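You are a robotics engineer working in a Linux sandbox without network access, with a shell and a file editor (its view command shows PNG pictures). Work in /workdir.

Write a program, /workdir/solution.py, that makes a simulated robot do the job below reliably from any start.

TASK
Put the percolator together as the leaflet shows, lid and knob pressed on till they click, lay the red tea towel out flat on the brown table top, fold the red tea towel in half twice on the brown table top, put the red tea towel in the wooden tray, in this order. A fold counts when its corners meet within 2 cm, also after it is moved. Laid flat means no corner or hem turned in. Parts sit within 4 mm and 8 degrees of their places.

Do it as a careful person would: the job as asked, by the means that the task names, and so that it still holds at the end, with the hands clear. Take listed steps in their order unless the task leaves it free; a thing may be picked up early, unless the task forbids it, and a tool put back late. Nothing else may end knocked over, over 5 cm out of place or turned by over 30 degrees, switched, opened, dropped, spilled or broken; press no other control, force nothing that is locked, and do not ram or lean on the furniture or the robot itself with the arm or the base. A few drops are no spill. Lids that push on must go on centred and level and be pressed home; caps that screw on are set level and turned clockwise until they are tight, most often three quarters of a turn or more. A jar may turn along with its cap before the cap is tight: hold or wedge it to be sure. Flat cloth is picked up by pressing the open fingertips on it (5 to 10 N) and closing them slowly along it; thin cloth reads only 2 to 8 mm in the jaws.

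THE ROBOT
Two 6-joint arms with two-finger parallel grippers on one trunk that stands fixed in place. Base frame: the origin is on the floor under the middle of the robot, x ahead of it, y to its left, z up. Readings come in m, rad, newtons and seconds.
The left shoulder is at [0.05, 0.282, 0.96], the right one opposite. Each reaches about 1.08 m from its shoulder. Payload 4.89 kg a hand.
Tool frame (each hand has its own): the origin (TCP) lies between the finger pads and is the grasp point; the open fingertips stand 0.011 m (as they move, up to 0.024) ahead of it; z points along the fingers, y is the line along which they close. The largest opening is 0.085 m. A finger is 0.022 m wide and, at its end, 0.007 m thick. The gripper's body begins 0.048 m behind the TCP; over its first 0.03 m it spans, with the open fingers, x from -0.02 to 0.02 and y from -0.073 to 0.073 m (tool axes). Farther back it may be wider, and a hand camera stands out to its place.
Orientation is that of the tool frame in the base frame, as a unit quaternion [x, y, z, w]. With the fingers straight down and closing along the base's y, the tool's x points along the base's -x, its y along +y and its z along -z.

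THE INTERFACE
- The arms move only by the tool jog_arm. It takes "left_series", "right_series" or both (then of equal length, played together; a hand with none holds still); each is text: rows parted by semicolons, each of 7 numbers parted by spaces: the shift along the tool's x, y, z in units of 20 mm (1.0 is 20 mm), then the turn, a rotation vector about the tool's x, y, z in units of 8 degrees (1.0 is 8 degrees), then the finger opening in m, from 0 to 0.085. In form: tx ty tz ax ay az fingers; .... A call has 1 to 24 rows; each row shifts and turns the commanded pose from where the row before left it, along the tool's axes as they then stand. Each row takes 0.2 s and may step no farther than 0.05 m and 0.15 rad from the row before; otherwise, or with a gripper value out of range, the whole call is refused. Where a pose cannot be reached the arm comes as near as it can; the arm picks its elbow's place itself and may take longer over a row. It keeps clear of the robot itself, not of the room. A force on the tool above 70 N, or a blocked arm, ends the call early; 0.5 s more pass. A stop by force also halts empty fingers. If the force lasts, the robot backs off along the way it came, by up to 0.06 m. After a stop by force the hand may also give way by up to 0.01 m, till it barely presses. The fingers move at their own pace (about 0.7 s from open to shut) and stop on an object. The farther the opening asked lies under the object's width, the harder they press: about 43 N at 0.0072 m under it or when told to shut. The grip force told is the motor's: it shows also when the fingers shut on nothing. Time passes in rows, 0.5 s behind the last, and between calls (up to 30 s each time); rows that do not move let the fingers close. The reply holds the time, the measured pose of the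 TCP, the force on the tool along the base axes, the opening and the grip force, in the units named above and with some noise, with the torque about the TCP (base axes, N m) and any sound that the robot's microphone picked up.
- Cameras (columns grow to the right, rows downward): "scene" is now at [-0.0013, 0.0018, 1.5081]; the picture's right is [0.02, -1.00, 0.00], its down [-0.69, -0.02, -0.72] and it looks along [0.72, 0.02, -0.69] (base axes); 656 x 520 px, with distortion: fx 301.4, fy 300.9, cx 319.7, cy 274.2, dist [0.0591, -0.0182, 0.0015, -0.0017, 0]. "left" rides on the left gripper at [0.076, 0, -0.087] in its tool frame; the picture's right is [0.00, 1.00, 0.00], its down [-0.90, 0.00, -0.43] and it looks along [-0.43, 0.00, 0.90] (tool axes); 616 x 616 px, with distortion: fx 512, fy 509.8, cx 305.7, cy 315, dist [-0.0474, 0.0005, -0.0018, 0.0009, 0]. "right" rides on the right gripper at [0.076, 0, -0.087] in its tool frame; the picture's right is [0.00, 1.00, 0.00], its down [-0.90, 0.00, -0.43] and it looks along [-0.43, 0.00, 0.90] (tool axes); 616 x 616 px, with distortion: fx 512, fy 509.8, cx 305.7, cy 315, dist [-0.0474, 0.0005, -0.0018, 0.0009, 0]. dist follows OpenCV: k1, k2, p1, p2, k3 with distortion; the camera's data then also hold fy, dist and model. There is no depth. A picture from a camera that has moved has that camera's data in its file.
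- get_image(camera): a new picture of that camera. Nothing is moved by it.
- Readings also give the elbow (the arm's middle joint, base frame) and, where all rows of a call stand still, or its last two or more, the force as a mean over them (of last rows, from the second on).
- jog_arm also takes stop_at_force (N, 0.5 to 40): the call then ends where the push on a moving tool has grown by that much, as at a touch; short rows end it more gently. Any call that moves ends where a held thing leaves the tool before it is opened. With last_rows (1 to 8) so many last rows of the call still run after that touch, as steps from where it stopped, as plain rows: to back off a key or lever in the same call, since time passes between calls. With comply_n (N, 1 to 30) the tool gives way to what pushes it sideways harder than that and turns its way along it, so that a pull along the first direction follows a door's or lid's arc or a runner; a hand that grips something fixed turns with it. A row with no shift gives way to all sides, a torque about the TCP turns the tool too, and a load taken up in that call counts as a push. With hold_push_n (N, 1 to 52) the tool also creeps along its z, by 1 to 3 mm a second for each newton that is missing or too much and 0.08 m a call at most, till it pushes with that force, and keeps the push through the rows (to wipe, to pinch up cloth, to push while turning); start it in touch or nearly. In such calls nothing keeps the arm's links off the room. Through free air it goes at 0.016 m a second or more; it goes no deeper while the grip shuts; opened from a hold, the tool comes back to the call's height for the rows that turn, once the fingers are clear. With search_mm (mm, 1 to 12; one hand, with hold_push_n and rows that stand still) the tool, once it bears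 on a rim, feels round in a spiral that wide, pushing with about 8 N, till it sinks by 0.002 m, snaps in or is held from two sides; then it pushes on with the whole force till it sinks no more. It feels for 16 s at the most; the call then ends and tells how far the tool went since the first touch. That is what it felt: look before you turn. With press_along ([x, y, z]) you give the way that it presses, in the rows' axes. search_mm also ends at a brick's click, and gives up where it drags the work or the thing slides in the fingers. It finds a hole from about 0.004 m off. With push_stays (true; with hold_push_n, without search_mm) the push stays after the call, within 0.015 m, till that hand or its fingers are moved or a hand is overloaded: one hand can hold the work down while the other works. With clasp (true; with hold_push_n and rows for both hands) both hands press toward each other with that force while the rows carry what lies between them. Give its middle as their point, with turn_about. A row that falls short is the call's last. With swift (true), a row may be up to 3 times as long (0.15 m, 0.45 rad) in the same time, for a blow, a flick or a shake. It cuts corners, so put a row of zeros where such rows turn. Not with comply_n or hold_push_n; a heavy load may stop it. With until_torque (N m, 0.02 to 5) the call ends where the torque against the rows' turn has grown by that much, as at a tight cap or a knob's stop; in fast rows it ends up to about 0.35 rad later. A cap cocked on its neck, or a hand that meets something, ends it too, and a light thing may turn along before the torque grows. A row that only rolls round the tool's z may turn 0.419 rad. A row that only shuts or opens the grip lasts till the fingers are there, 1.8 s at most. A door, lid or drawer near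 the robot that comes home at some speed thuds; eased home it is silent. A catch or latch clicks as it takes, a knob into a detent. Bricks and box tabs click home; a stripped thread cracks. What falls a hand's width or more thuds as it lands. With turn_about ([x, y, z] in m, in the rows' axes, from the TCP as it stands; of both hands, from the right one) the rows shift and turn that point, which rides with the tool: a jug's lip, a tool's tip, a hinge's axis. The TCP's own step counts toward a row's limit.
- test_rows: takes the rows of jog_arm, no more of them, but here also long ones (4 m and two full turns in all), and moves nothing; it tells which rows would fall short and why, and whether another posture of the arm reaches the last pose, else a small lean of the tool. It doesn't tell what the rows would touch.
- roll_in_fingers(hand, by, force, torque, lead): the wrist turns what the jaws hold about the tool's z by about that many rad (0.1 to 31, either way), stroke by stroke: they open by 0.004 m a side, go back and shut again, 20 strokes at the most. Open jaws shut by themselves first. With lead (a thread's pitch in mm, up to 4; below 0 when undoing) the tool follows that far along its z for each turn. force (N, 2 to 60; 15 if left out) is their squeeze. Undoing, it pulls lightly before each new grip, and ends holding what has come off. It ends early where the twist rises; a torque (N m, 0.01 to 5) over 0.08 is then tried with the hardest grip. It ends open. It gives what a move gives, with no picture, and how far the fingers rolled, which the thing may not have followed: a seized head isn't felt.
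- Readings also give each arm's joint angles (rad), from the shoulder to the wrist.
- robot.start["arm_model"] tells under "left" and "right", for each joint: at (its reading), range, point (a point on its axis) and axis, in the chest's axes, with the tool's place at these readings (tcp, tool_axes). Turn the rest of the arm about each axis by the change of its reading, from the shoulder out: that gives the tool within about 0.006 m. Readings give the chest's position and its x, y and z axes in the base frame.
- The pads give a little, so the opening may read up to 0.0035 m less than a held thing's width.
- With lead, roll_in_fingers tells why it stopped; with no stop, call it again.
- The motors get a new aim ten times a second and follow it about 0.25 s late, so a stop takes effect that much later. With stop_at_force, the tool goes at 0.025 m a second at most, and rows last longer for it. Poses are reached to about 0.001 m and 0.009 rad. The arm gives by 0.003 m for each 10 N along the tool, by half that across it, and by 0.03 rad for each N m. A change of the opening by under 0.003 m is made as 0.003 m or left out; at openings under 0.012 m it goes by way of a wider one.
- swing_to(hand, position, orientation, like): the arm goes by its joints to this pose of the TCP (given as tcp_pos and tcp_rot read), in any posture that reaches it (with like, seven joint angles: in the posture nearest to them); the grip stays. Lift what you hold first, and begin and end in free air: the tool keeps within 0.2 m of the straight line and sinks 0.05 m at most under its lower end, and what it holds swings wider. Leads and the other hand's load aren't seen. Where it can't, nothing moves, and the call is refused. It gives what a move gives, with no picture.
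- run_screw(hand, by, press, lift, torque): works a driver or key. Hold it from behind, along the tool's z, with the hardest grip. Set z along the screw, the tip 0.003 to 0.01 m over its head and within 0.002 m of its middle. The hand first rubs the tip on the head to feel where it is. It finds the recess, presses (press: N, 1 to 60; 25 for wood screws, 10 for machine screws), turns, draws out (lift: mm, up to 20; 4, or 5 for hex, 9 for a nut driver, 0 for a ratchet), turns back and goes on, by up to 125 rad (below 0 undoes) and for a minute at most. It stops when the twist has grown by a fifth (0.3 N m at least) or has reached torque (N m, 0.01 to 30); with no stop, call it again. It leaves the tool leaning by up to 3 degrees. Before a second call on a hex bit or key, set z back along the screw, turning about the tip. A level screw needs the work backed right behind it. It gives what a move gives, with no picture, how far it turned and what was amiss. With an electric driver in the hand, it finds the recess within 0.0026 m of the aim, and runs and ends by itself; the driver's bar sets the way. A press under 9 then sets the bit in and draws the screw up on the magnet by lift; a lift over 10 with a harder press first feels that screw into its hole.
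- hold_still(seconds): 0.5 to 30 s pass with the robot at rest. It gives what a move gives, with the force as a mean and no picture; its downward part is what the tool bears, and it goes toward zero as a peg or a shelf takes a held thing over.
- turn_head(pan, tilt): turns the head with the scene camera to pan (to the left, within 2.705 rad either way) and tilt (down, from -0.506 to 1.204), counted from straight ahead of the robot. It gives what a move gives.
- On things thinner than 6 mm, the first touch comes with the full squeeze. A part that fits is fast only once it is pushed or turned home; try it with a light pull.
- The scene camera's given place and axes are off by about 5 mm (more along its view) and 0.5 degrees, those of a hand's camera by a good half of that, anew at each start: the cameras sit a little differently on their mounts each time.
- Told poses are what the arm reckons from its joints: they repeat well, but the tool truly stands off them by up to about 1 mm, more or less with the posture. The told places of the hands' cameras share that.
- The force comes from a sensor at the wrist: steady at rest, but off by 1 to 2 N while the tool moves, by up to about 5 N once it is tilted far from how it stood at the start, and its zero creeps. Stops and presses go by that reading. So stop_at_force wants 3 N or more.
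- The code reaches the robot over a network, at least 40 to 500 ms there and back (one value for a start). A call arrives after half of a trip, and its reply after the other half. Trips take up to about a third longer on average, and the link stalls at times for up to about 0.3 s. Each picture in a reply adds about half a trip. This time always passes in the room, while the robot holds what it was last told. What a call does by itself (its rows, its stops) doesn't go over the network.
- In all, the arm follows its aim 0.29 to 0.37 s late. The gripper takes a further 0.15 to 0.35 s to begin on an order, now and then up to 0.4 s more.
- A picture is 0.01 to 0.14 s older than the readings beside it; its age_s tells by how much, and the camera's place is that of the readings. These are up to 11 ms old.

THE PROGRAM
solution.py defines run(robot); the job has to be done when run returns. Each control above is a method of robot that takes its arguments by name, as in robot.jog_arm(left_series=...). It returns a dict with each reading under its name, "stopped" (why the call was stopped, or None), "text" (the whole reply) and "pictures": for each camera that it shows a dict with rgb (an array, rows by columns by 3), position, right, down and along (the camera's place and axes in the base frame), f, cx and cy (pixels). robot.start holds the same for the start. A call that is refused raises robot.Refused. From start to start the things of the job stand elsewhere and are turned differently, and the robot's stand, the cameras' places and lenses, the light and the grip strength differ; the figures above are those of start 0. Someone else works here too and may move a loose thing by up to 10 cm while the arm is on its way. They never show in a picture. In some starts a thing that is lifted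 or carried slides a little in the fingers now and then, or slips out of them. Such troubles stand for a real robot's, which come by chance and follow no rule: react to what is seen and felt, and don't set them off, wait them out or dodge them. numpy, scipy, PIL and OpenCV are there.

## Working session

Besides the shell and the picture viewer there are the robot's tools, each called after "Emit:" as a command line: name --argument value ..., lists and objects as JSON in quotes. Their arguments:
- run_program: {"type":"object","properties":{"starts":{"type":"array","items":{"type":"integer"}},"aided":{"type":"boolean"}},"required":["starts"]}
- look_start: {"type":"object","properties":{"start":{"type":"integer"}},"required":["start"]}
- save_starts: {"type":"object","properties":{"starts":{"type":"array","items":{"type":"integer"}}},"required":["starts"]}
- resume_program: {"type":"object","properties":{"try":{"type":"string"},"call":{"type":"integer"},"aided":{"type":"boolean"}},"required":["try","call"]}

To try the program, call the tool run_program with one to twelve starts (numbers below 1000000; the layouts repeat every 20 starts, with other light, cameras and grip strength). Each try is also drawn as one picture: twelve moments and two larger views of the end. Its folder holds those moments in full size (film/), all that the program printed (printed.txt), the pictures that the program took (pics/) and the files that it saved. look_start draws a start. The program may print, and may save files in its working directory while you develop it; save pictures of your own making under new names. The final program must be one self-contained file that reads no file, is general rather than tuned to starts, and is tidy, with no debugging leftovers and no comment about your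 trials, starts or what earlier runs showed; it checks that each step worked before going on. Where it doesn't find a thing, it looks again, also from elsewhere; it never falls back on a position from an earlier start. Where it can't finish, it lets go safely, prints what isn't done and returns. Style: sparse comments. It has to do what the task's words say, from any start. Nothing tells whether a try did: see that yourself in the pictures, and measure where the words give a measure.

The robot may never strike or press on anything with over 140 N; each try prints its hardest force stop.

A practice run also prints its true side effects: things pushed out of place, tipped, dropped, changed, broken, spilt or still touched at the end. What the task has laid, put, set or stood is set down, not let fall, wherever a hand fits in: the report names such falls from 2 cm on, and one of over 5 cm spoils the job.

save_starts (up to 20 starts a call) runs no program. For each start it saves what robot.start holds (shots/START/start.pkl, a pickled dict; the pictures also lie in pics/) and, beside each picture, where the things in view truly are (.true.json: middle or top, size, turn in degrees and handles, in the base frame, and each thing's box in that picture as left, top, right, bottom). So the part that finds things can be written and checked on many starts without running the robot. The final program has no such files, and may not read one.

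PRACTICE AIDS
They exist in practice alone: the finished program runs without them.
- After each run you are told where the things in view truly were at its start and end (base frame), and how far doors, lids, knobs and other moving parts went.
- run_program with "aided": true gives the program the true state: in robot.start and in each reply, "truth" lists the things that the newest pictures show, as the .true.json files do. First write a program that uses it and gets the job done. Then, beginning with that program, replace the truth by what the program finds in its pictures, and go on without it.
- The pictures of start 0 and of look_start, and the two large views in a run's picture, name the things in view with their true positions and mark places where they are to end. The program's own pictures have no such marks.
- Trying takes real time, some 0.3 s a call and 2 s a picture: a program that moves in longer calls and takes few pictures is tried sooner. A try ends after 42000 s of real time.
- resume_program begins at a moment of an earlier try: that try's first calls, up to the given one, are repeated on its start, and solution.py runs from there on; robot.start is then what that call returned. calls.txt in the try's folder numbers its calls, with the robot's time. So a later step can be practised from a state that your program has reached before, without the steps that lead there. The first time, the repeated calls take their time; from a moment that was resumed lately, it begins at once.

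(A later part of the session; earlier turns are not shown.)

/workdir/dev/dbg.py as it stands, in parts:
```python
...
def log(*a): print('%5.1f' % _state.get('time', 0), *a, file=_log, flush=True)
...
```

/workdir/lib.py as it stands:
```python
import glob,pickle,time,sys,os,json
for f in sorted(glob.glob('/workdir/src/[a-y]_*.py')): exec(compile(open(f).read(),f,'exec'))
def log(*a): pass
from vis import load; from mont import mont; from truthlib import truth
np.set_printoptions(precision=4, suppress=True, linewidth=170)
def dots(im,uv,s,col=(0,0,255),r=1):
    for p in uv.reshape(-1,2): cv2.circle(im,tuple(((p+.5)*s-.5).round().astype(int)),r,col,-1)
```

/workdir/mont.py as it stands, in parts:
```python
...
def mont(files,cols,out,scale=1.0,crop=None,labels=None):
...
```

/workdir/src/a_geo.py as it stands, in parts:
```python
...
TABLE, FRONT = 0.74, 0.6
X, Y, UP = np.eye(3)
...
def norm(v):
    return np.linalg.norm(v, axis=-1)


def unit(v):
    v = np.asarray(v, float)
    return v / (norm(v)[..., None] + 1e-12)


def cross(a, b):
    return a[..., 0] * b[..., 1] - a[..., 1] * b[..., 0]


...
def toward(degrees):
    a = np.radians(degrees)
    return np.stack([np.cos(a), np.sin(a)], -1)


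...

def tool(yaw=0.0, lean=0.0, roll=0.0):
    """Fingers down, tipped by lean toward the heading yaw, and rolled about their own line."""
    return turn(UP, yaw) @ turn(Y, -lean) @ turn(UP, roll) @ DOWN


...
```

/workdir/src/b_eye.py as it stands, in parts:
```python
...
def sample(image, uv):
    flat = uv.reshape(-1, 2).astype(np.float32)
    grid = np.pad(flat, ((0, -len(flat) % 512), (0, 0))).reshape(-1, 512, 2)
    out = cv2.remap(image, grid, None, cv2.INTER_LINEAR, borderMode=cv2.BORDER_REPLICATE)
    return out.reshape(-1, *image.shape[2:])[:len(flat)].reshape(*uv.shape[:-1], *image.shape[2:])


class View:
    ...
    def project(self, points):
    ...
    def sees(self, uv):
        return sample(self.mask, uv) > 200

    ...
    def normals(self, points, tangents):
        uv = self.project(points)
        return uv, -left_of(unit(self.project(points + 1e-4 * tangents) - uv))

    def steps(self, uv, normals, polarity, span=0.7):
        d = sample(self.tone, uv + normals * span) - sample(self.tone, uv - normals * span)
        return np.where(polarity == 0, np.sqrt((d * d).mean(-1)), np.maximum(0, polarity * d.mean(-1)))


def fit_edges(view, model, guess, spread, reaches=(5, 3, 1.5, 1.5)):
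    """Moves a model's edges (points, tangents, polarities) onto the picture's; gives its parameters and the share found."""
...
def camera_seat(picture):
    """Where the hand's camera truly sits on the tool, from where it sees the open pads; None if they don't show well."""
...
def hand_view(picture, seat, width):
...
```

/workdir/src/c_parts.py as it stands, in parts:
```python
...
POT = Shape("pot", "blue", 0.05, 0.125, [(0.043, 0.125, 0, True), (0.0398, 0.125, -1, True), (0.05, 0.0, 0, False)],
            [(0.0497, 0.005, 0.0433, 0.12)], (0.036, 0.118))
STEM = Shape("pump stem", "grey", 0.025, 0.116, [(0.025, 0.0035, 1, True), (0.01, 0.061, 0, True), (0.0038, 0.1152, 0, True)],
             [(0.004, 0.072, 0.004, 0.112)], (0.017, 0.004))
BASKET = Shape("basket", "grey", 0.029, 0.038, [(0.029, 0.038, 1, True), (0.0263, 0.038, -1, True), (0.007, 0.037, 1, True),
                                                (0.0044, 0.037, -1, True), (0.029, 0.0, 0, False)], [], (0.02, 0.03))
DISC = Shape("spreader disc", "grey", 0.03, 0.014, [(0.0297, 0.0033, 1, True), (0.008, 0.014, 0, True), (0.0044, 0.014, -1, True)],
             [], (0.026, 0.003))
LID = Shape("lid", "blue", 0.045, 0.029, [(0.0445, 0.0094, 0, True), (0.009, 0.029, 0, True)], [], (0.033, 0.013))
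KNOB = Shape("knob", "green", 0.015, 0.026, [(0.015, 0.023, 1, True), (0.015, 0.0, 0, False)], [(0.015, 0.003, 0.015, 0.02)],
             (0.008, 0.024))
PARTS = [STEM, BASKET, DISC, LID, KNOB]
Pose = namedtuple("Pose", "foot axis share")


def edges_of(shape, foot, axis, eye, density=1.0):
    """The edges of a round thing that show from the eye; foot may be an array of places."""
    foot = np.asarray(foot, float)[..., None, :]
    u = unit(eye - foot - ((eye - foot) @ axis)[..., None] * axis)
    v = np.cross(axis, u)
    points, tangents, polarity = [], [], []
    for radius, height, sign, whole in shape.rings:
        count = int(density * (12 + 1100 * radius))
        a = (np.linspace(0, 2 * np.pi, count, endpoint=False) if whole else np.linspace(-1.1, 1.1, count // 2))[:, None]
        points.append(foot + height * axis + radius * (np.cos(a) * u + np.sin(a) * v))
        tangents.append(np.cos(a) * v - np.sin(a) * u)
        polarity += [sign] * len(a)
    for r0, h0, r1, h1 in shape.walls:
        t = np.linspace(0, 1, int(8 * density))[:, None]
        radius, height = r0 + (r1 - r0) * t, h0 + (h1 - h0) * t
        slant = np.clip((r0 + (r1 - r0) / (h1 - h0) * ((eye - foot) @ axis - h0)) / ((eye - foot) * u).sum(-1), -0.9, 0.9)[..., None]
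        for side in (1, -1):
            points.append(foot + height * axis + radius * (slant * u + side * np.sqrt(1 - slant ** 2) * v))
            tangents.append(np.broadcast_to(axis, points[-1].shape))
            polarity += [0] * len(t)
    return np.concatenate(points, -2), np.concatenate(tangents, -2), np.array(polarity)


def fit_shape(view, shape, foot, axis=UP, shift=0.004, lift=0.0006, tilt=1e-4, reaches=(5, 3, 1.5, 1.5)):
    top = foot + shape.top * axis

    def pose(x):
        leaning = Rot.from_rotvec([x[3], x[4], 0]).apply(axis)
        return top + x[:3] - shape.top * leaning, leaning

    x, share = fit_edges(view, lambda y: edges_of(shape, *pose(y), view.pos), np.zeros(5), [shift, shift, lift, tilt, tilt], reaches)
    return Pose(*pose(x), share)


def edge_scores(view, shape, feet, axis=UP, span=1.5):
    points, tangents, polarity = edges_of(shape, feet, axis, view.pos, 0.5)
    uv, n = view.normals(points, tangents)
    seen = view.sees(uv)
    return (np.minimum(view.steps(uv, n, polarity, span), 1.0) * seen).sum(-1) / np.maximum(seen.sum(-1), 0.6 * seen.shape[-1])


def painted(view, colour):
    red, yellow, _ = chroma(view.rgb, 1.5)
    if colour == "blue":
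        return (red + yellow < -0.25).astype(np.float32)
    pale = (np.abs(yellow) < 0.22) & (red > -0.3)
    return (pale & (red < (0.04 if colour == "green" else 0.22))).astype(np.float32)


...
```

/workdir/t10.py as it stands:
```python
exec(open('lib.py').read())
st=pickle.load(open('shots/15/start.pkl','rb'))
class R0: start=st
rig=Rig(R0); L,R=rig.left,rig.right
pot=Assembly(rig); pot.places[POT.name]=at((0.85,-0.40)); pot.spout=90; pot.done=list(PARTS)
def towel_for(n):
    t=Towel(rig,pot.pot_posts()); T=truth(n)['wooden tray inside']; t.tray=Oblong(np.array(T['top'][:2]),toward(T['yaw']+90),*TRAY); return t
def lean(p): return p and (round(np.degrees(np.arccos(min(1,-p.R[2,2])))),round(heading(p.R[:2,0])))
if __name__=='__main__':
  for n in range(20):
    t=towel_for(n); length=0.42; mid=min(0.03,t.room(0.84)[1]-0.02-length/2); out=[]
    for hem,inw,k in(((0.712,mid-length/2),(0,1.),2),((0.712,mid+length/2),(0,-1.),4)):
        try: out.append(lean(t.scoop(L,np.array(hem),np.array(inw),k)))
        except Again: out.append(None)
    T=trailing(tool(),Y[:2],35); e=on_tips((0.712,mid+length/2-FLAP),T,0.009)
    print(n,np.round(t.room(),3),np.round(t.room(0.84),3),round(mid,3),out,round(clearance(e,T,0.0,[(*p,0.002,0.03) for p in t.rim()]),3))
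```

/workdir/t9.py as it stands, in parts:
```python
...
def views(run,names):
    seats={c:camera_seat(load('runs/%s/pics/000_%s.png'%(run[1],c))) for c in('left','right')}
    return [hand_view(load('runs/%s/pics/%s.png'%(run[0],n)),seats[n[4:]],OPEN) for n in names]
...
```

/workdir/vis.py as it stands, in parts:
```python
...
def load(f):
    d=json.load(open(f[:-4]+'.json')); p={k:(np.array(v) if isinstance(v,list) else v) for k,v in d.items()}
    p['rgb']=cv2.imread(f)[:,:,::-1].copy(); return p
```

View /workdir/v/a.png

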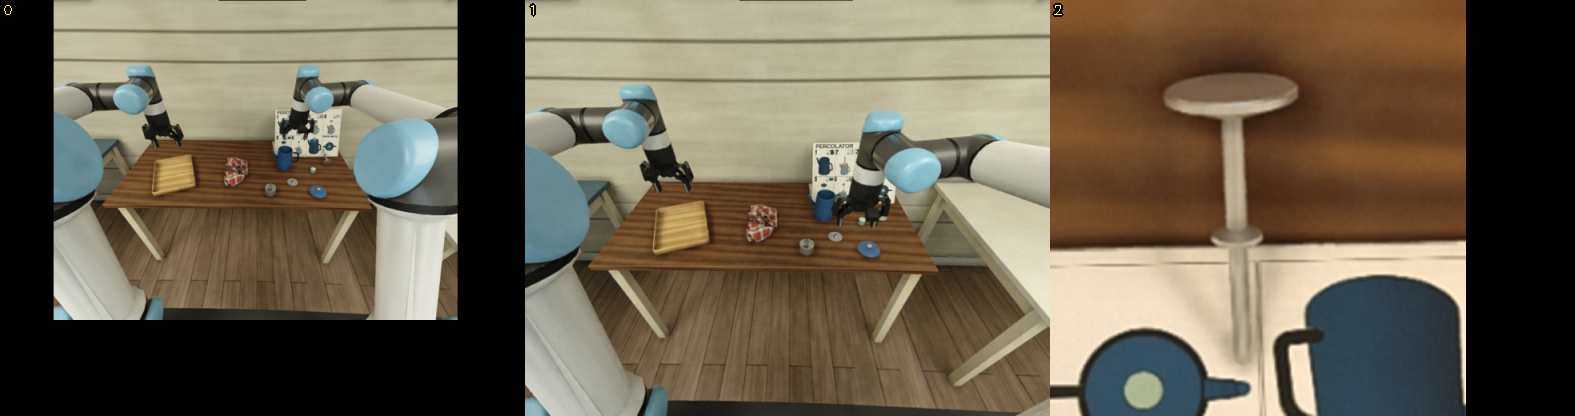

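```bash
cd /workdir && python3 - <<'E'
import glob,re
n=0;tot=0
for f in sorted(glob.glob('runs/*/log.txt')):
    L=open(f).read().split('\n'); part=None; 
    if any('== pump' in l for l in L): tot+=1
    for i,l in enumerate(L):
        m=re.search(r'== (pump stem|basket|spreader disc|lid|knob)',l)
        if m: part=m.group(1)
        if 'STATE' in l or '== first' in l: part=None
        if 'left the tool' in l and part:
            prev=[x for x in L[max(0,i-3):i] if 'pic' not in x]
            nxt=[x for x in L[i+1:i+30] if 'locate '+part in x][:1]
            was=[x for x in L[:i] if 'locate '+part in x][-1:]
            print(f.split('/')[1],part,re.search(r'row \d+',l).group(0),'thud' in l,'| prev:',prev[-1][:22].strip(),'|',was[0][-32:],'->',nxt[0][-32:] if nxt else '')
print(tot)
E
python3 - <<'E'
import json,glob
import numpy as np
P={}
for i in range(20):
    d=json.load(open('/workdir/shots/%d/pics/000_scene.true.json'%i))
    d=d if isinstance(d,list) else d['things']
    for t in d:
        if 'centre' in t: P.setdefault(t['name'],[]).append(t['centre'][:2])
for k,v in P.items(): print(k,len(v),np.min(v,0),np.max(v,0))
E
```

```text
010_start43 lid row 13 False | prev: 72.4 down [-0.3052 -0 | 2 [ 0.6851 -0.3806  0.7404] 0.96 -> e [ 0.9178 -0.1952  0.74  ] 0.56
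033_start103 pump stem row 8 False | prev: 25.9 locate pot 0.012 | 2 [ 0.7997 -0.0702  0.7401] 0.68 -> ne [ 0.6964 -0.0666  0.74  ] 0.4
033_start107 basket row 5 False | prev: 33.9 down [ 0.5528 -0 | 2 [ 0.7524 -0.065   0.7407] 0.98 -> e [ 0.7835 -0.0815  0.7401] 0.94
033_start111 pump stem row 6 False | prev: 13.1 down [-0.8172 -0 | 2 [ 0.9093 -0.453   0.7403] 0.77 -> e [ 1.0421 -0.4374  0.74  ] 0.33
037_start119 spreader disc row 7 True | prev: 61.9 down [-0.3052 -0 | 2 [ 0.7393 -0.0656  0.7404] 0.82 -> e [ 0.736  -0.0665  0.7402] 0.98
037_start120 lid row 5 False | prev: 96.7 down [-0.3239 -0 | 2 [ 0.7124 -0.3746  0.7406] 0.93 -> e [ 0.7029 -0.3865  0.7403] 0.94
037_start122 basket row 8 True | prev: 29.8 down [-0.3502 -0 | 2 [ 0.6659 -0.3449  0.74  ] 0.96 -> e [ 0.6928 -0.3985  0.7401] 0.47
042_start125 basket row 5 False | prev: 27.8 down [-0.3514  0 | 02 [ 0.8408 -0.3817  0.7403] 1.0 -> e [ 0.8525 -0.3954  0.7402] 0.97
042_start133 knob row 5 False | prev: 112.4 down [ 0.2345 -0 | 02 [ 0.6954 -0.29    0.7402] 1.0 -> ne [ 0.706  -0.2957  0.74  ] 1.0
042_start135 lid row 5 False | prev: 120.4 down [ 0.4041 -0 | 2 [ 0.7258 -0.3941  0.7407] 0.97 -> e [ 0.7246 -0.3951  0.7404] 0.96
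042_start135 lid row 8 True | prev: 134.8 down [ 0.0609 -0 | 2 [ 0.7247 -0.3951  0.7409] 0.99 -> e [ 0.7288 -0.3923  0.7404] 0.99
043_start138 lid row 5 False | prev: 85.5 down [ 0.3418 -0 | 2 [ 0.6858 -0.2746  0.7403] 0.96 -> e [ 0.6859 -0.2779  0.7402] 0.98
043_start142 basket row 6 False | prev: 35.7 down [-0.8481 -0 | 02 [ 0.6675 -0.3457  0.7405] 1.0 -> e [ 0.6893 -0.3778  0.7402] 0.99
65
percolator pot 20 [ 0.79  -0.246] [ 0.928 -0.103]
pump stem 20 [ 0.646 -0.452] [0.942 0.053]
grounds basket 20 [ 0.647 -0.45 ] [ 0.946 -0.03 ]
spreader disc 20 [ 0.659 -0.39 ] [ 0.901 -0.014]
percolator lid 20 [ 0.657 -0.426] [ 0.926 -0.072]
lid knob 20 [ 0.655 -0.406] [0.963 0.018]
red tea towel 20 [0.813 0.064] [0.938 0.203]
wooden tray 6 [0.802 0.376] [0.938 0.461]
```

```bash
cd /workdir && python3 - <<'E'
import re
s=open('src/c_parts.py').read()
s=s.replace('''PARTS = [STEM, BASKET, DISC, LID, KNOB]
''','''FALLEN_STEM = STEM._replace(rings=[(0.025, 0.0, 0, True), (0.025, 0.0037, 0, True), (0.01, 0.061, 0, True)],
                            walls=[(0.004, h, 0.004, h + 0.018) for h in (0.016, 0.036, 0.072, 0.094)])
PARTS = [STEM, BASKET, DISC, LID, KNOB]
''')
old=s[s.index('def edges_of'):s.index('def painted')]
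new='''def edges_of(shape, foot, axis, eye, density=1.0):
    """The edges of a round thing that show from the eye; foot and axis may be arrays."""
    foot, axis = np.asarray(foot, float)[..., None, :], axis[..., None, :]
    above = ((eye - foot) * axis).sum(-1)
    u = unit(eye - foot - above[..., None] * axis)
    v = np.cross(axis, u)
    points, tangents, polarity = [], [], []
    for radius, height, sign, whole in shape.rings:
        count = int(density * (12 + 1100 * radius))
        a = (np.linspace(0, 2 * np.pi, count, endpoint=False) if whole else np.linspace(-1.1, 1.1, count // 2))[:, None]
        points.append(foot + height * axis + radius * (np.cos(a) * u + np.sin(a) * v))
        tangents.append(np.cos(a) * v - np.sin(a) * u)
        polarity += [sign] * len(a)
    for r0, h0, r1, h1 in shape.walls:
        t = np.linspace(0, 1, int(8 * density))[:, None]
        radius, height = r0 + (r1 - r0) * t, h0 + (h1 - h0) * t
        slant = np.clip((r0 + (r1 - r0) / (h1 - h0) * (above - h0)) / ((eye - foot) * u).sum(-1), -0.9, 0.9)[..., None]
        for side in (1, -1):
            points.append(foot + height * axis + radius * (slant * u + side * np.sqrt(1 - slant ** 2) * v))
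            tangents.append(np.broadcast_to(axis, points[-1].shape))
            polarity += [0] * len(t)
    return np.concatenate(points, -2), np.concatenate(tangents, -2), np.array(polarity)


def fit_shape(view, shape, foot, axis=UP, shift=0.004, lift=0.0006, tilt=1e-4):
    top, axes = foot + shape.top * axis, tipped_to(axis)

    def pose(x):
        leaning = axes @ Rot.from_rotvec([x[3], x[4], 0]).apply(UP)
        return top + x[:3] - shape.top * leaning, leaning

    x, share = fit_edges(view, lambda y: edges_of(shape, *pose(y), view.pos), np.zeros(5), [shift, shift, lift, tilt, tilt])
    return Pose(*pose(x), share)


def edge_scores(view, shape, feet, axis=UP, span=1.5):
    points, tangents, polarity = edges_of(shape, feet, axis, view.pos, 0.5)
    uv, n = view.normals(points, tangents)
    seen = view.sees(uv)
    return (np.minimum(view.steps(uv, n, polarity, span), 1.0) * seen).sum(-1) / np.maximum(seen.sum(-1), 0.6 * seen.shape[-1])


'''
s=s.replace(old,new)
s+='''

def find_fallen(view, shape, xs, ys, heights, steepest):
    """Finds a part that may lean by up to steepest (rad), with its lowest point between these heights, by sifting ever closer guesses."""
    random, paint = np.random.default_rng(0), painted(view, shape.colour) * (view.mask > 0)

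    def poses(guesses):
        tilt = norm(guesses[..., 3:])[..., None]
        axis = np.concatenate([unit(guesses[..., 3:]) * np.sin(tilt), np.cos(tilt)], -1)
        return guesses[..., :3] + UP * shape.radius * np.sin(tilt), axis

    lo, hi = np.array([xs, ys, np.add(heights, TABLE), (-steepest, steepest), (-steepest, steepest)]).T
    guesses = random.uniform(lo, hi, (1500000, 5))
    guesses = guesses[norm(guesses[:, 3:]) < steepest]
    for height in np.linspace(0.003, shape.top - 0.003, 6):
        foot, axis = poses(guesses)
        middle = foot + height * axis + (shape.paint[0] * unit(np.cross(axis, X)) if shape.top < 0.05 else 0)
        guesses = guesses[sample(paint, view.project(middle)) > 0.5] if len(guesses) else guesses
    if not len(guesses):
        return Pose(np.zeros(3), UP, 0.0)
    guesses = guesses[:20000]
    guesses = guesses[np.argsort(-edge_scores(view, shape, *poses(guesses), 5))[:256]]
    for span in (5, 4, 3, 2.5, 2, 1.5):
        trials = guesses[:, None] + random.normal(size=(len(guesses), 50, 5)) * span * 0.0004 * [1, 1, 1, 1 / shape.top, 1 / shape.top]
        trials[:, 0] = guesses
        trials = np.clip(trials, lo, hi)
        scores = edge_scores(view, shape, *poses(trials), span)
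        guesses = trials[np.arange(len(trials)), scores.argmax(1)][np.argsort(-scores.max(1))[:len(trials) // 2 + 1]]
    return max((fit_shape(view, shape, *pose, lift=0.002, tilt=0.05) for pose in zip(*poses(guesses))), key=lambda p: p.share)
'''
open('src/c_parts.py','w').write(s)
g=open('src/a_geo.py').read()
g=g.replace('''def tool(yaw''','''def tipped_to(axis):
    """The least turn that takes the vertical to this axis."""
    return Rot.align_vectors([axis], [UP])[0].as_matrix()


def tool(yaw''')
open('src/a_geo.py','w').write(g)
E
grep -n "reaches=" src/*.py; cat > t40.py <<'E'
# t40.py RUN PART n n n : find_fallen on pictures
from lib import *
import pickle
run,part=sys.argv[1],sys.argv[2]
shape={'stem':FALLEN_STEM,'basket':BASKET,'disc':DISC,'lid':LID,'knob':KNOB}[part]
seat=camera_seat(load('runs/%s/pics/000_right.png'%run))
ims=[];labs=[]
for n in sys.argv[3:]:
    v=hand_view(load('runs/%s/pics/%03d_right.png'%(run,int(n))),seat,0.085)
    t=time.time()
    p=find_fallen(v,shape,(0.62,1.05),(-0.6,0.3),(0,0.004),1.8 if part=='stem' else 0.6)
    print(n,p.foot,p.axis,'tilt %.0f'%np.degrees(np.arccos(p.axis[2])),'share %.2f'%p.share,'%.1fs'%(time.time()-t))
    uv=v.project(edges_of(shape,p.foot,p.axis,v.pos)[0]); c=np.clip(uv.mean(0).astype(int),110,506)
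    im=cv2.resize(v.rgb[:,:,::-1],None,fx=2,fy=2,interpolation=cv2.INTER_CUBIC); dots(im,uv,2)
    ims.append(im[2*c[1]-220:2*c[1]+220,2*c[0]-220:2*c[0]+220]); labs.append('%s %.2f'%(n,p.share))
mont(ims,4,'v/a.png',0.85,labels=labs)
E
python3 t40.py 037_start122 basket 29 32 34 37 44 47; python3 t40.py 033_start111 stem 14 16 19 21 24 26 29 31 34
```

```text
src/b_eye.py:54:def fit_edges(view, model, guess, spread, reaches=(5, 3, 1.5, 1.5)):
29 [ 0.7012 -0.3996  0.7485] [-0.2653  0.0604  0.9623] tilt 16 share 0.88 2.7s
32 [ 0.6996 -0.3986  0.7455] [-0.1865  0.0377  0.9817] tilt 11 share 0.90 2.7s
34 [ 1.0252 -0.4119  0.7623] [ 0.545  -0.3589  0.7577] tilt 41 share 0.24 2.7s
37 [0.8137 0.0994 0.7582] [-0.2107  0.5158  0.8304] tilt 34 share 0.22 2.3s
44 [ 0.6972 -0.3941  0.7436] [-0.1266 -0.0904  0.9878] tilt 9 share 0.91 2.4s
47 [ 1.0239 -0.4151  0.7604] [ 0.5379 -0.3142  0.7822] tilt 39 share 0.22 2.5s
14 [ 0.9308 -0.4535  0.7674] [0.9886 0.0532 0.1406] tilt 82 share 0.73 2.4s
16 [ 0.937  -0.4549  0.7624] [ 0.9973 -0.0104  0.0721] tilt 86 share 0.72 2.7s
19 [ 0.7751 -0.2091  0.7465] [-0.099  -0.2528  0.9624] tilt 16 share 0.68 3.0s
21 [ 1.0098 -0.3231  0.7586] [-0.4445  0.7015  0.5572] tilt 56 share 0.56 2.2s
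24 [ 0.6944 -0.0786  0.75  ] [-0.2236  0.0811  0.9713] tilt 14 share 0.62 1.9s
26 [ 0.6933 -0.0755  0.7538] [-0.1476  0.4308  0.8903] tilt 27 share 0.55 0.8s
29 [ 0.9343 -0.4534  0.763 ] [0.995  0.0519 0.0858] tilt 85 share 0.66 2.3s
31 [ 0.9312 -0.4536  0.7657] [0.9977 0.0549 0.0407] tilt 88 share 0.70 2.5s
34 [ 1.0422 -0.4701  0.7589] [-0.567   0.5047  0.651 ] tilt 49 share 0.70 2.4s
```

View /workdir/v/a.png

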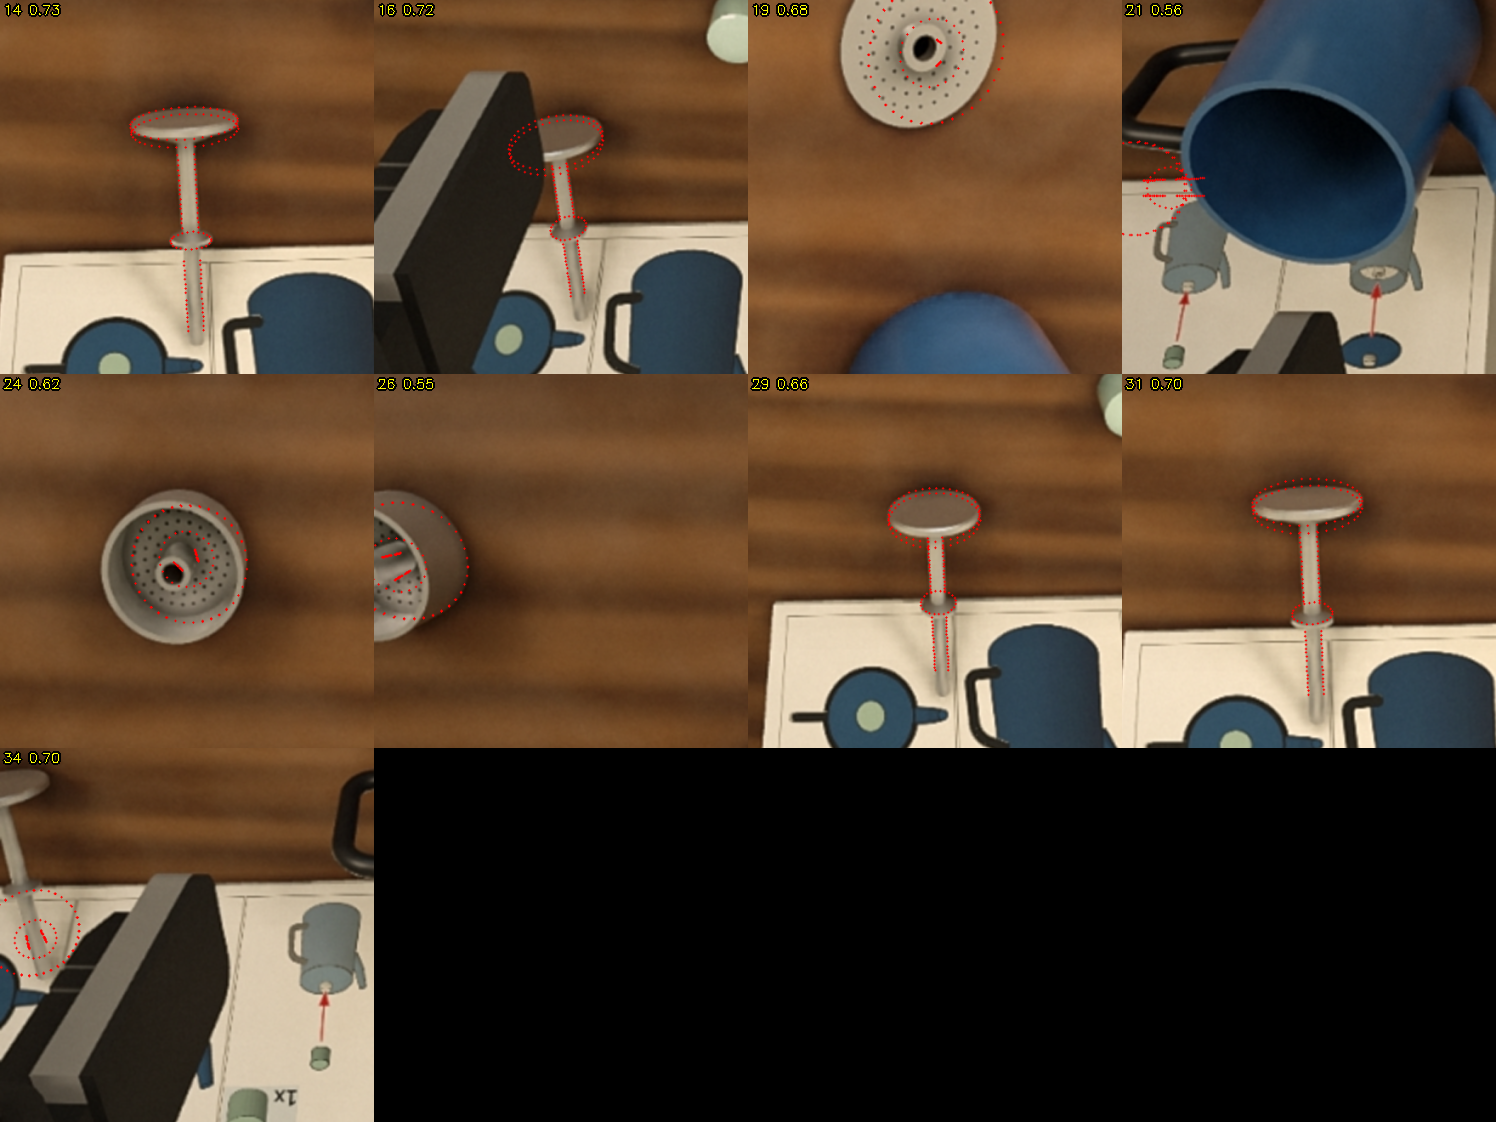

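```bash
cd /workdir && python3 - <<'E'
s=open('src/c_parts.py').read()
s=s[:s.index('def find_fallen')]
s=s.replace('''FALLEN_STEM = STEM._replace(rings=[(0.025, 0.0, 0, True), (0.025, 0.0037, 0, True), (0.01, 0.061, 0, True)],
                            walls=[(0.004, h, 0.004, h + 0.018) for h in (0.016, 0.036, 0.072, 0.094)])
''','''FALLEN_STEM = STEM._replace(rings=[(0.025, 0.0, 0, False), (0.025, 0.0037, 0, False), (0.025, 0.0018, 0, True), (0.01, 0.06, 0, True)],
                            walls=[(0.004, h, 0.004, h + 0.02) for h in (0.014, 0.035, 0.072, 0.094)],
                            paint=(0, (0.06, 0.015, 0.11, 0.04, 0.085, 0.003)))
''')
s+='''def find_fallen(views, shape, xs, ys, heights, posts=()):
    """Finds a part that leans, with its lowest point between these heights and its foot on no post, by sifting ever closer guesses."""
    def poses(guesses):
        tilt = norm(guesses[..., 3:])[..., None]
        axis = np.concatenate([unit(guesses[..., 3:]) * np.sin(tilt), np.cos(tilt)], -1)
        return guesses[..., :3] + UP * shape.radius * np.sin(tilt), axis

    def scores(guesses, span):
        return sum(edge_scores(view, shape, *poses(guesses), span) for view in views)

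    random, steepest = np.random.default_rng(0), 1.85 if shape is FALLEN_STEM else 0.6
    lo, hi = np.array([xs, ys, np.add(heights, TABLE), (-steepest, steepest), (-steepest, steepest)]).T
    guesses = random.uniform(lo, hi, (2000000, 5))
    guesses = guesses[norm(guesses[:, 3:]) < steepest]
    paint = cv2.dilate(painted(views[0], shape.colour), None, iterations=2) * views[0].mask
    for angle, height in np.broadcast(range(0, 360, 60), shape.paint[1]):
        foot, axis = poses(guesses)
        if len(guesses):
            guesses = guesses[sample(paint, views[0].project(foot + height * axis + [*(shape.paint[0] * toward(angle)), 0])) > 0]
    for x, y, radius, _ in posts:
        guesses = guesses[norm(guesses[:, :2] - (x, y)) > radius]
    if not len(guesses):
        return Pose(np.zeros(3), UP, 0.0)
    guesses = guesses[np.argsort(-scores(guesses[:10000], 4))[:256]]
    for span in (4, 4, 3, 2.5, 2, 1.5, 1, 1, 1):
        noise = random.normal(size=(len(guesses), 60, 5)) * random.uniform(size=(60, 1)) * [1, 1, 1, *[1 / max(shape.top, 0.03)] * 2]
        trials = np.clip(guesses[:, None] + 0.0007 * span * noise, lo, hi)
        score = scores(trials, span)
        guesses = trials[np.arange(len(trials)), score.argmax(1)][np.argsort(-score.max(1))[:len(trials) // 2 + 1]]
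    foot, axis = poses(guesses[0])
    return Pose(foot, axis, np.mean([fit_shape(view, shape, foot, axis, 0.0006).share for view in views]))
'''
open('src/c_parts.py','w').write(s)
E
cat > t40.py <<'E'
# t40.py RUN PART n n,n n : find_fallen on pictures
from lib import *
import re
run,part=sys.argv[1],sys.argv[2]
shape={'stem':FALLEN_STEM,'basket':BASKET,'disc':DISC,'lid':LID,'knob':KNOB}[part]
seat=camera_seat(load('runs/%s/pics/000_right.png'%run))
places={}
for l in open('runs/%s/log.txt'%run):
    if '== ' in l: break
    m=re.search(r'locate (.*) None \[ *(\S+) +(\S+) .*\] (\S+)',l)
    if m and float(m.group(4))>0.63: places[m.group(1)]=(float(m.group(2)),float(m.group(3)))
posts=[(*places[s.name],s.radius,s.top) for s in PARTS+[POT] if s.name!=shape.name]
ims=[];labs=[]
for ns in sys.argv[3:]:
    vs=[hand_view(load('runs/%s/pics/%03d_right.png'%(run,int(n))),seat,0.085) for n in ns.split(',')]
    t=time.time()
    if len(vs)==1: p=find_fallen(vs,shape,(0.61,1.0),(-0.55,0.12),(0,0.004),posts); last=p if p.share>0.55 else globals().get('last')
    else: p=find_fallen(vs,shape,*(last.foot[:2,None]+[-0.02,0.02]),(0,0.015))
    print(ns,p.foot,p.axis,'tilt %.0f'%np.degrees(np.arccos(p.axis[2])),'share %.2f'%p.share,'%.1fs'%(time.time()-t))
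    for v in vs:
      if p.share:
        uv=v.project(edges_of(shape,p.foot,p.axis,v.pos)[0]); c=np.clip(uv.mean(0).astype(int),110,506)
        im=cv2.resize(v.rgb[:,:,::-1],None,fx=2,fy=2,interpolation=cv2.INTER_CUBIC); dots(im,uv,2)
        ims.append(im[2*c[1]-220:2*c[1]+220,2*c[0]-220:2*c[0]+220]); labs.append('%s %.2f'%(ns,p.share))
mont(ims,5,'v/a.png',0.7,labels=labs)
E
python3 t40.py 037_start122 basket 29 32 34 37 44 47 29,32 32,44 29,44; python3 t40.py 033_start111 stem 14 16 19 21 24 26 29 31 34 14,19 19,31 29,31
```

```text
29 [ 0.6985 -0.4063  0.7496] [-0.2097  0.2339  0.9494] tilt 18 share 0.87 2.4s
32 [ 0.6992 -0.3971  0.7498] [-0.2111  0.027   0.9771] tilt 12 share 0.85 2.4s
34 [ 0.9979 -0.1948  0.7597] [0.3907 0.5209 0.759 ] tilt 41 share 0.19 2.1s
37 [ 0.9053 -0.1124  0.7541] [-0.3551 -0.0236  0.9345] tilt 21 share 0.20 2.3s
44 [ 0.6959 -0.3922  0.7477] [-0.1164 -0.1698  0.9786] tilt 12 share 0.79 2.3s
47 [ 0.9988 -0.2968  0.761 ] [0.3763 0.4645 0.8016] tilt 37 share 0.15 2.1s
29,32 [ 0.6994 -0.3993  0.7459] [-0.193   0.0466  0.9801] tilt 11 share 0.87 5.3s
32,44 [ 0.6998 -0.3992  0.7463] [-0.2086  0.0543  0.9765] tilt 12 share 0.88 4.8s
29,44 [ 0.6995 -0.3986  0.7462] [-0.2102  0.0247  0.9774] tilt 12 share 0.86 5.1s
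14 [ 0.9276 -0.454   0.7675] [0.964  0.0568 0.2596] tilt 75 share 0.70 2.3s
16 [ 0.9422 -0.4602  0.7515] [0.3124 0.3358 0.8886] tilt 27 share 0.62 3.0s
19 [ 0.9296 -0.4533  0.7642] [0.9668 0.053  0.2499] tilt 76 share 0.62 2.7s
21 [ 0.9698 -0.3042  0.7617] [-0.4623  0.5517  0.6941] tilt 46 share 0.57 2.4s
24 [0.8455 0.095  0.7558] [-0.4978 -0.3652  0.7867] tilt 38 share 0.55 2.3s
26 [0.8476 0.0823 0.7522] [-0.3986  0.191   0.897 ] tilt 26 share 0.46 1.5s
29 [ 0.9298 -0.4535  0.765 ] [0.9867 0.0541 0.1536] tilt 81 share 0.70 2.4s
31 [ 0.9274 -0.4541  0.768 ] [0.9686 0.0566 0.2421] tilt 76 share 0.71 2.4s
34 [ 0.9964 -0.2298  0.7688] [-0.0278 -0.997   0.0719] tilt 86 share 0.58 2.6s
14,19 [ 1.003  -0.2236  0.7632] [-0.394  -0.7013  0.594 ] tilt 54 share 0.36 4.9s
19,31 [ 0.9958 -0.2099  0.7729] [-0.4881 -0.5533  0.675 ] tilt 48 share 0.41 6.1s
29,31 [0. 0. 0.] [0. 0. 1.] tilt 0 share 0.00 1.0s
```

View /workdir/v/a.png

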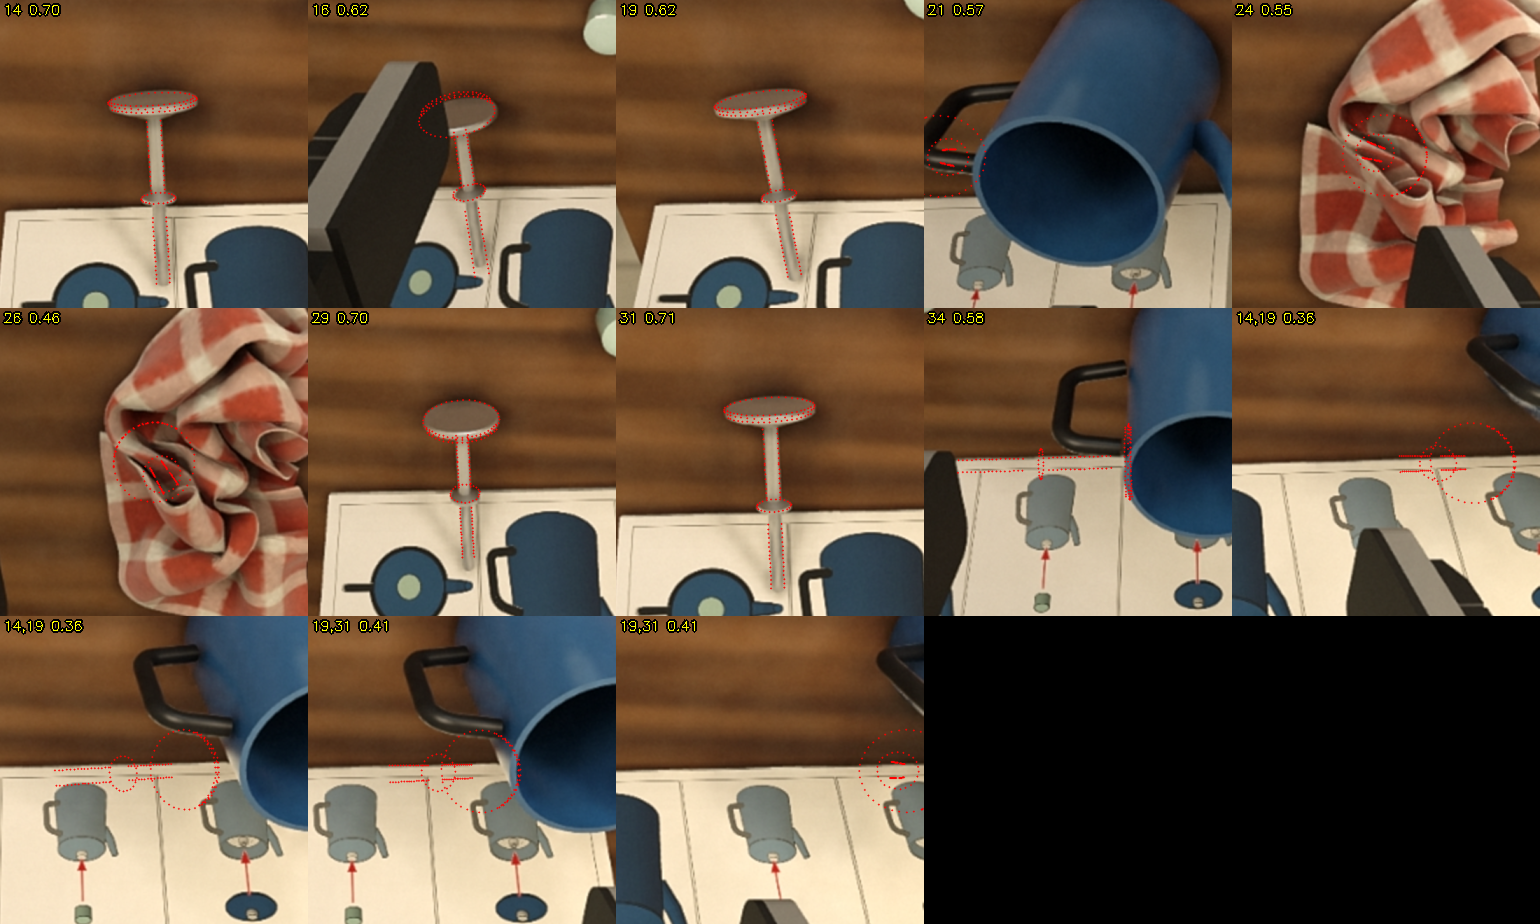

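```bash
cd /workdir && python3 t40.py 033_start111 stem 14 14,19 19,31 29,31 16,14; cat fake.py | head -80
```

```text
14 [ 0.9276 -0.454   0.7675] [0.964  0.0568 0.2596] tilt 75 share 0.70 2.2s
14,19 [ 0.9291 -0.4529  0.7665] [0.9768 0.0435 0.2096] tilt 78 share 0.80 4.1s
19,31 [ 0.9284 -0.4522  0.7674] [0.9795 0.0374 0.1978] tilt 79 share 0.76 4.5s
29,31 [ 0.9289 -0.4535  0.7668] [0.9822 0.0534 0.1802] tilt 80 share 0.75 4.6s
16,14 [ 0.9276 -0.4537  0.7692] [0.9795 0.0545 0.1938] tilt 79 share 0.72 4.3s
# kinematic stand-in for the robot: catches code errors, over-long rows and poses out of reach
exec(open('t10.py').read().split("if __name__")[0])
def arm_balls(h,r):
    p,M,pts,ax=h.chain.forward(np.array(r[h.name+'_joint angles'])[h.chain.used])
    p=np.array(r[h.name+'_tcp_pos']); b=hand_balls(min(OPEN,float(r[h.name+'_width']))); b[:,:3]=p+b[:,:3]@M.T
    k=np.vstack([np.linspace(pts[i],pts[i+1],8) for i in (2,3,4)]+[np.linspace(pts[5],p-0.16*M[:,2],4)])
    return np.vstack([b,np.c_[k,np.full(len(k),0.05)]])
def arm_gap(r):
    a,b=arm_balls(L,r),arm_balls(R,r); d=norm(a[:,None,:3]-b[:,:3])-a[:,None,3]-b[:,3]; i,j=np.unravel_index(d.argmin(),d.shape)
    return round(float(d.min()),3),int(i),int(j)
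class Fake:
    class Refused(Exception): pass
    def __init__(s): s.start=dict(st); s.r=dict(st); s.t=0; s.bad=[]; s.grab=0.007; s.low=(9,); s.gap=(9,)
    def jog_arm(s,**kw):
        text=''
        for h in(L,R):
            if h.name+'_series' not in kw: continue
            rows=kw[h.name+'_series']
            if not rows: continue
            p=np.array(s.r[h.name+'_tcp_pos'],float); M=Rot.from_quat(s.r[h.name+'_tcp_rot']).as_matrix(); q=np.array(s.r[h.name+'_joint angles'],float)
            rows=[np.array(r.split(),float) for r in rows.split(';')]; assert len(rows)<=24
            for r in rows:
                assert norm(r[:3])*0.02<=0.05 and np.radians(norm(r[3:6])*8)<=0.15 and 0<=r[6]<=0.085,r
                p=p+M@r[:3]*0.02; M=M@Rot.from_rotvec(r[3:6]*8,degrees=True).as_matrix()
                k=h.chain.solve(p,M,q[h.chain.used])
                if k is None: s.bad.append((h.name,p.round(3).tolist(),round(np.degrees(np.arccos(min(1,-M[2,2]))))))
                else: q[h.chain.used]=k
                s.low=min(s.low,(round(float(clearance(p,M,r[6],s.posts)),3),h.name,p.round(3).tolist(),round(heading(M[:2,0]))))
            s.r.update({h.name+'_tcp_pos':p,h.name+'_tcp_rot':Rot.from_matrix(M).as_quat(),h.name+'_joint angles':q,h.name+'_width':r[6] or s.grab})
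        s.t+=0.2*len(rows)+0.5
        s.gap=min(s.gap,arm_gap(s.r)+(round(s.t),))
        if kw.get('stop_at_force')==4 and 'left_series' in kw and 'right_series' in kw and norm(s.r['left_tcp_pos']-s.r['right_tcp_pos'])>s.taut: return dict(s.r,text='',stopped='force')
        return dict(s.r,text=text,stopped=None)
    def hold_still(s,seconds): return dict(s.r,text='',stopped=None)
    def get_image(s,camera): return {'pictures':st['pictures']}
def SHOT(*a): pass
SCENE=SHOT
def TRUTH(*a): pass
MEET=SPANS=TRUTH
corner_near=lambda v,g,*a:g
has_moved=lambda *a:False
see_tray=lambda *a:None
see_tail=lambda *a:(np.array([0.73,0.1]),toward(88))
def rect(c,l,w,yaw=90):
    m=np.zeros(PLAN_SIZE,np.uint8); k=corners_of(Oblong(np.array(c),toward(yaw),l,w)); cv2.fillPoly(m,[((k-PLAN_AT)*1000)[:,::-1].round().astype(np.int32)],1)
    tips=[Tip(k[i],[unit(k[i-1]-k[i]),unit(k[(i+1)%4]-k[i])],90,0.5) for i in range(4)]
    return Sight(m>0,np.ones(PLAN_SIZE,bool),True,np.array(c),tips,[])
def trial(n,name,fn,taut=0.36):
    if os.environ.get('ONLY') and name not in os.environ['ONLY'].split(): return
    f=Fake(); f.taut=taut; rig.robot=f; rig.reply=f.r; L.asked=R.asked=OPEN; t=towel_for(n); f.posts=t.posts+[(*p,0.002,0.03) for p in t.rim()]
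    try: r=fn(t)
    except (Again,Trouble) as e: r=repr(e)
    print(n,name,r,'t=%.0f'%f.t,f.low,'gap',f.gap,len(f.bad),f.bad[:1],f.bad[-1:])
if __name__=='__main__':
  for n in map(int,sys.argv[1:]):
    t=towel_for(n); m=min(0.03,t.room(0.84)[1]-0.23); m2=min(0,t.room()[1]-0.2)
    def sized(l,w,fn):
        def f(t): t.length,t.width=l,w; return fn(t)
        return f
    trial(n,'fold1',sized(0.42,0.278,lambda t:t.fold_across(rect((0.785,m2),0.415,0.275))))
    trial(n,'fold1r',sized(0.42,0.278,lambda t:t.fold_across(rect((0.797,0.005),0.415,0.275))))
    y=t.lane()
    def swivel(t):
        ss=[rect((0.73,y),0.275,0.2075,87),rect((0.765,y),0.275,0.2075,3),rect((0.7065,y),0.275,0.2075,0)]; t.survey=lambda:ss.pop(0); t.depth=0.277; return bool(t.tug(t.swivel(ss.pop(0),-1),0.03))
    trial(n,'swivel',swivel)
    def fold2(t): t.depth=0.277; t.overlook((0.7,y)); return t.fold_over(rect((0.7145,y),0.275,0.2075,1))
    trial(n,'fold2',fold2)
    trial(n,'stow',lambda t:t.stow(rect((0.672,y),0.21,0.137,0)))
    def iron(t):
        t.laid_flat=True; s=rect((0.785,m2),0.415,0.275); s=s._replace(tips=[k._replace(score=-0.4) for k in s.tips]); return t.iron_corners(s)
    trial(n,'iron',iron)
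    def iron2(t):
        t.laid_flat=True; s=rect((0.77,m2),0.385,0.255); return t.iron_corners(s)
    trial(n,'iron2',iron2)
    if len(sys.argv)>3: continue
    trial(n,'near',lambda t:t.take_hem(rect((0.775,m2),0.415,0.245)))
    def far(t): t.doubted=[np.array([0.65,m2+y]) for y in(-0.2,0.2)]; return t.take_hem(rect((0.775,m2),0.415,0.245))
    trial(n,'far',far,0.4)
    for y in (0.1,-0.1):
        def first(t):
```

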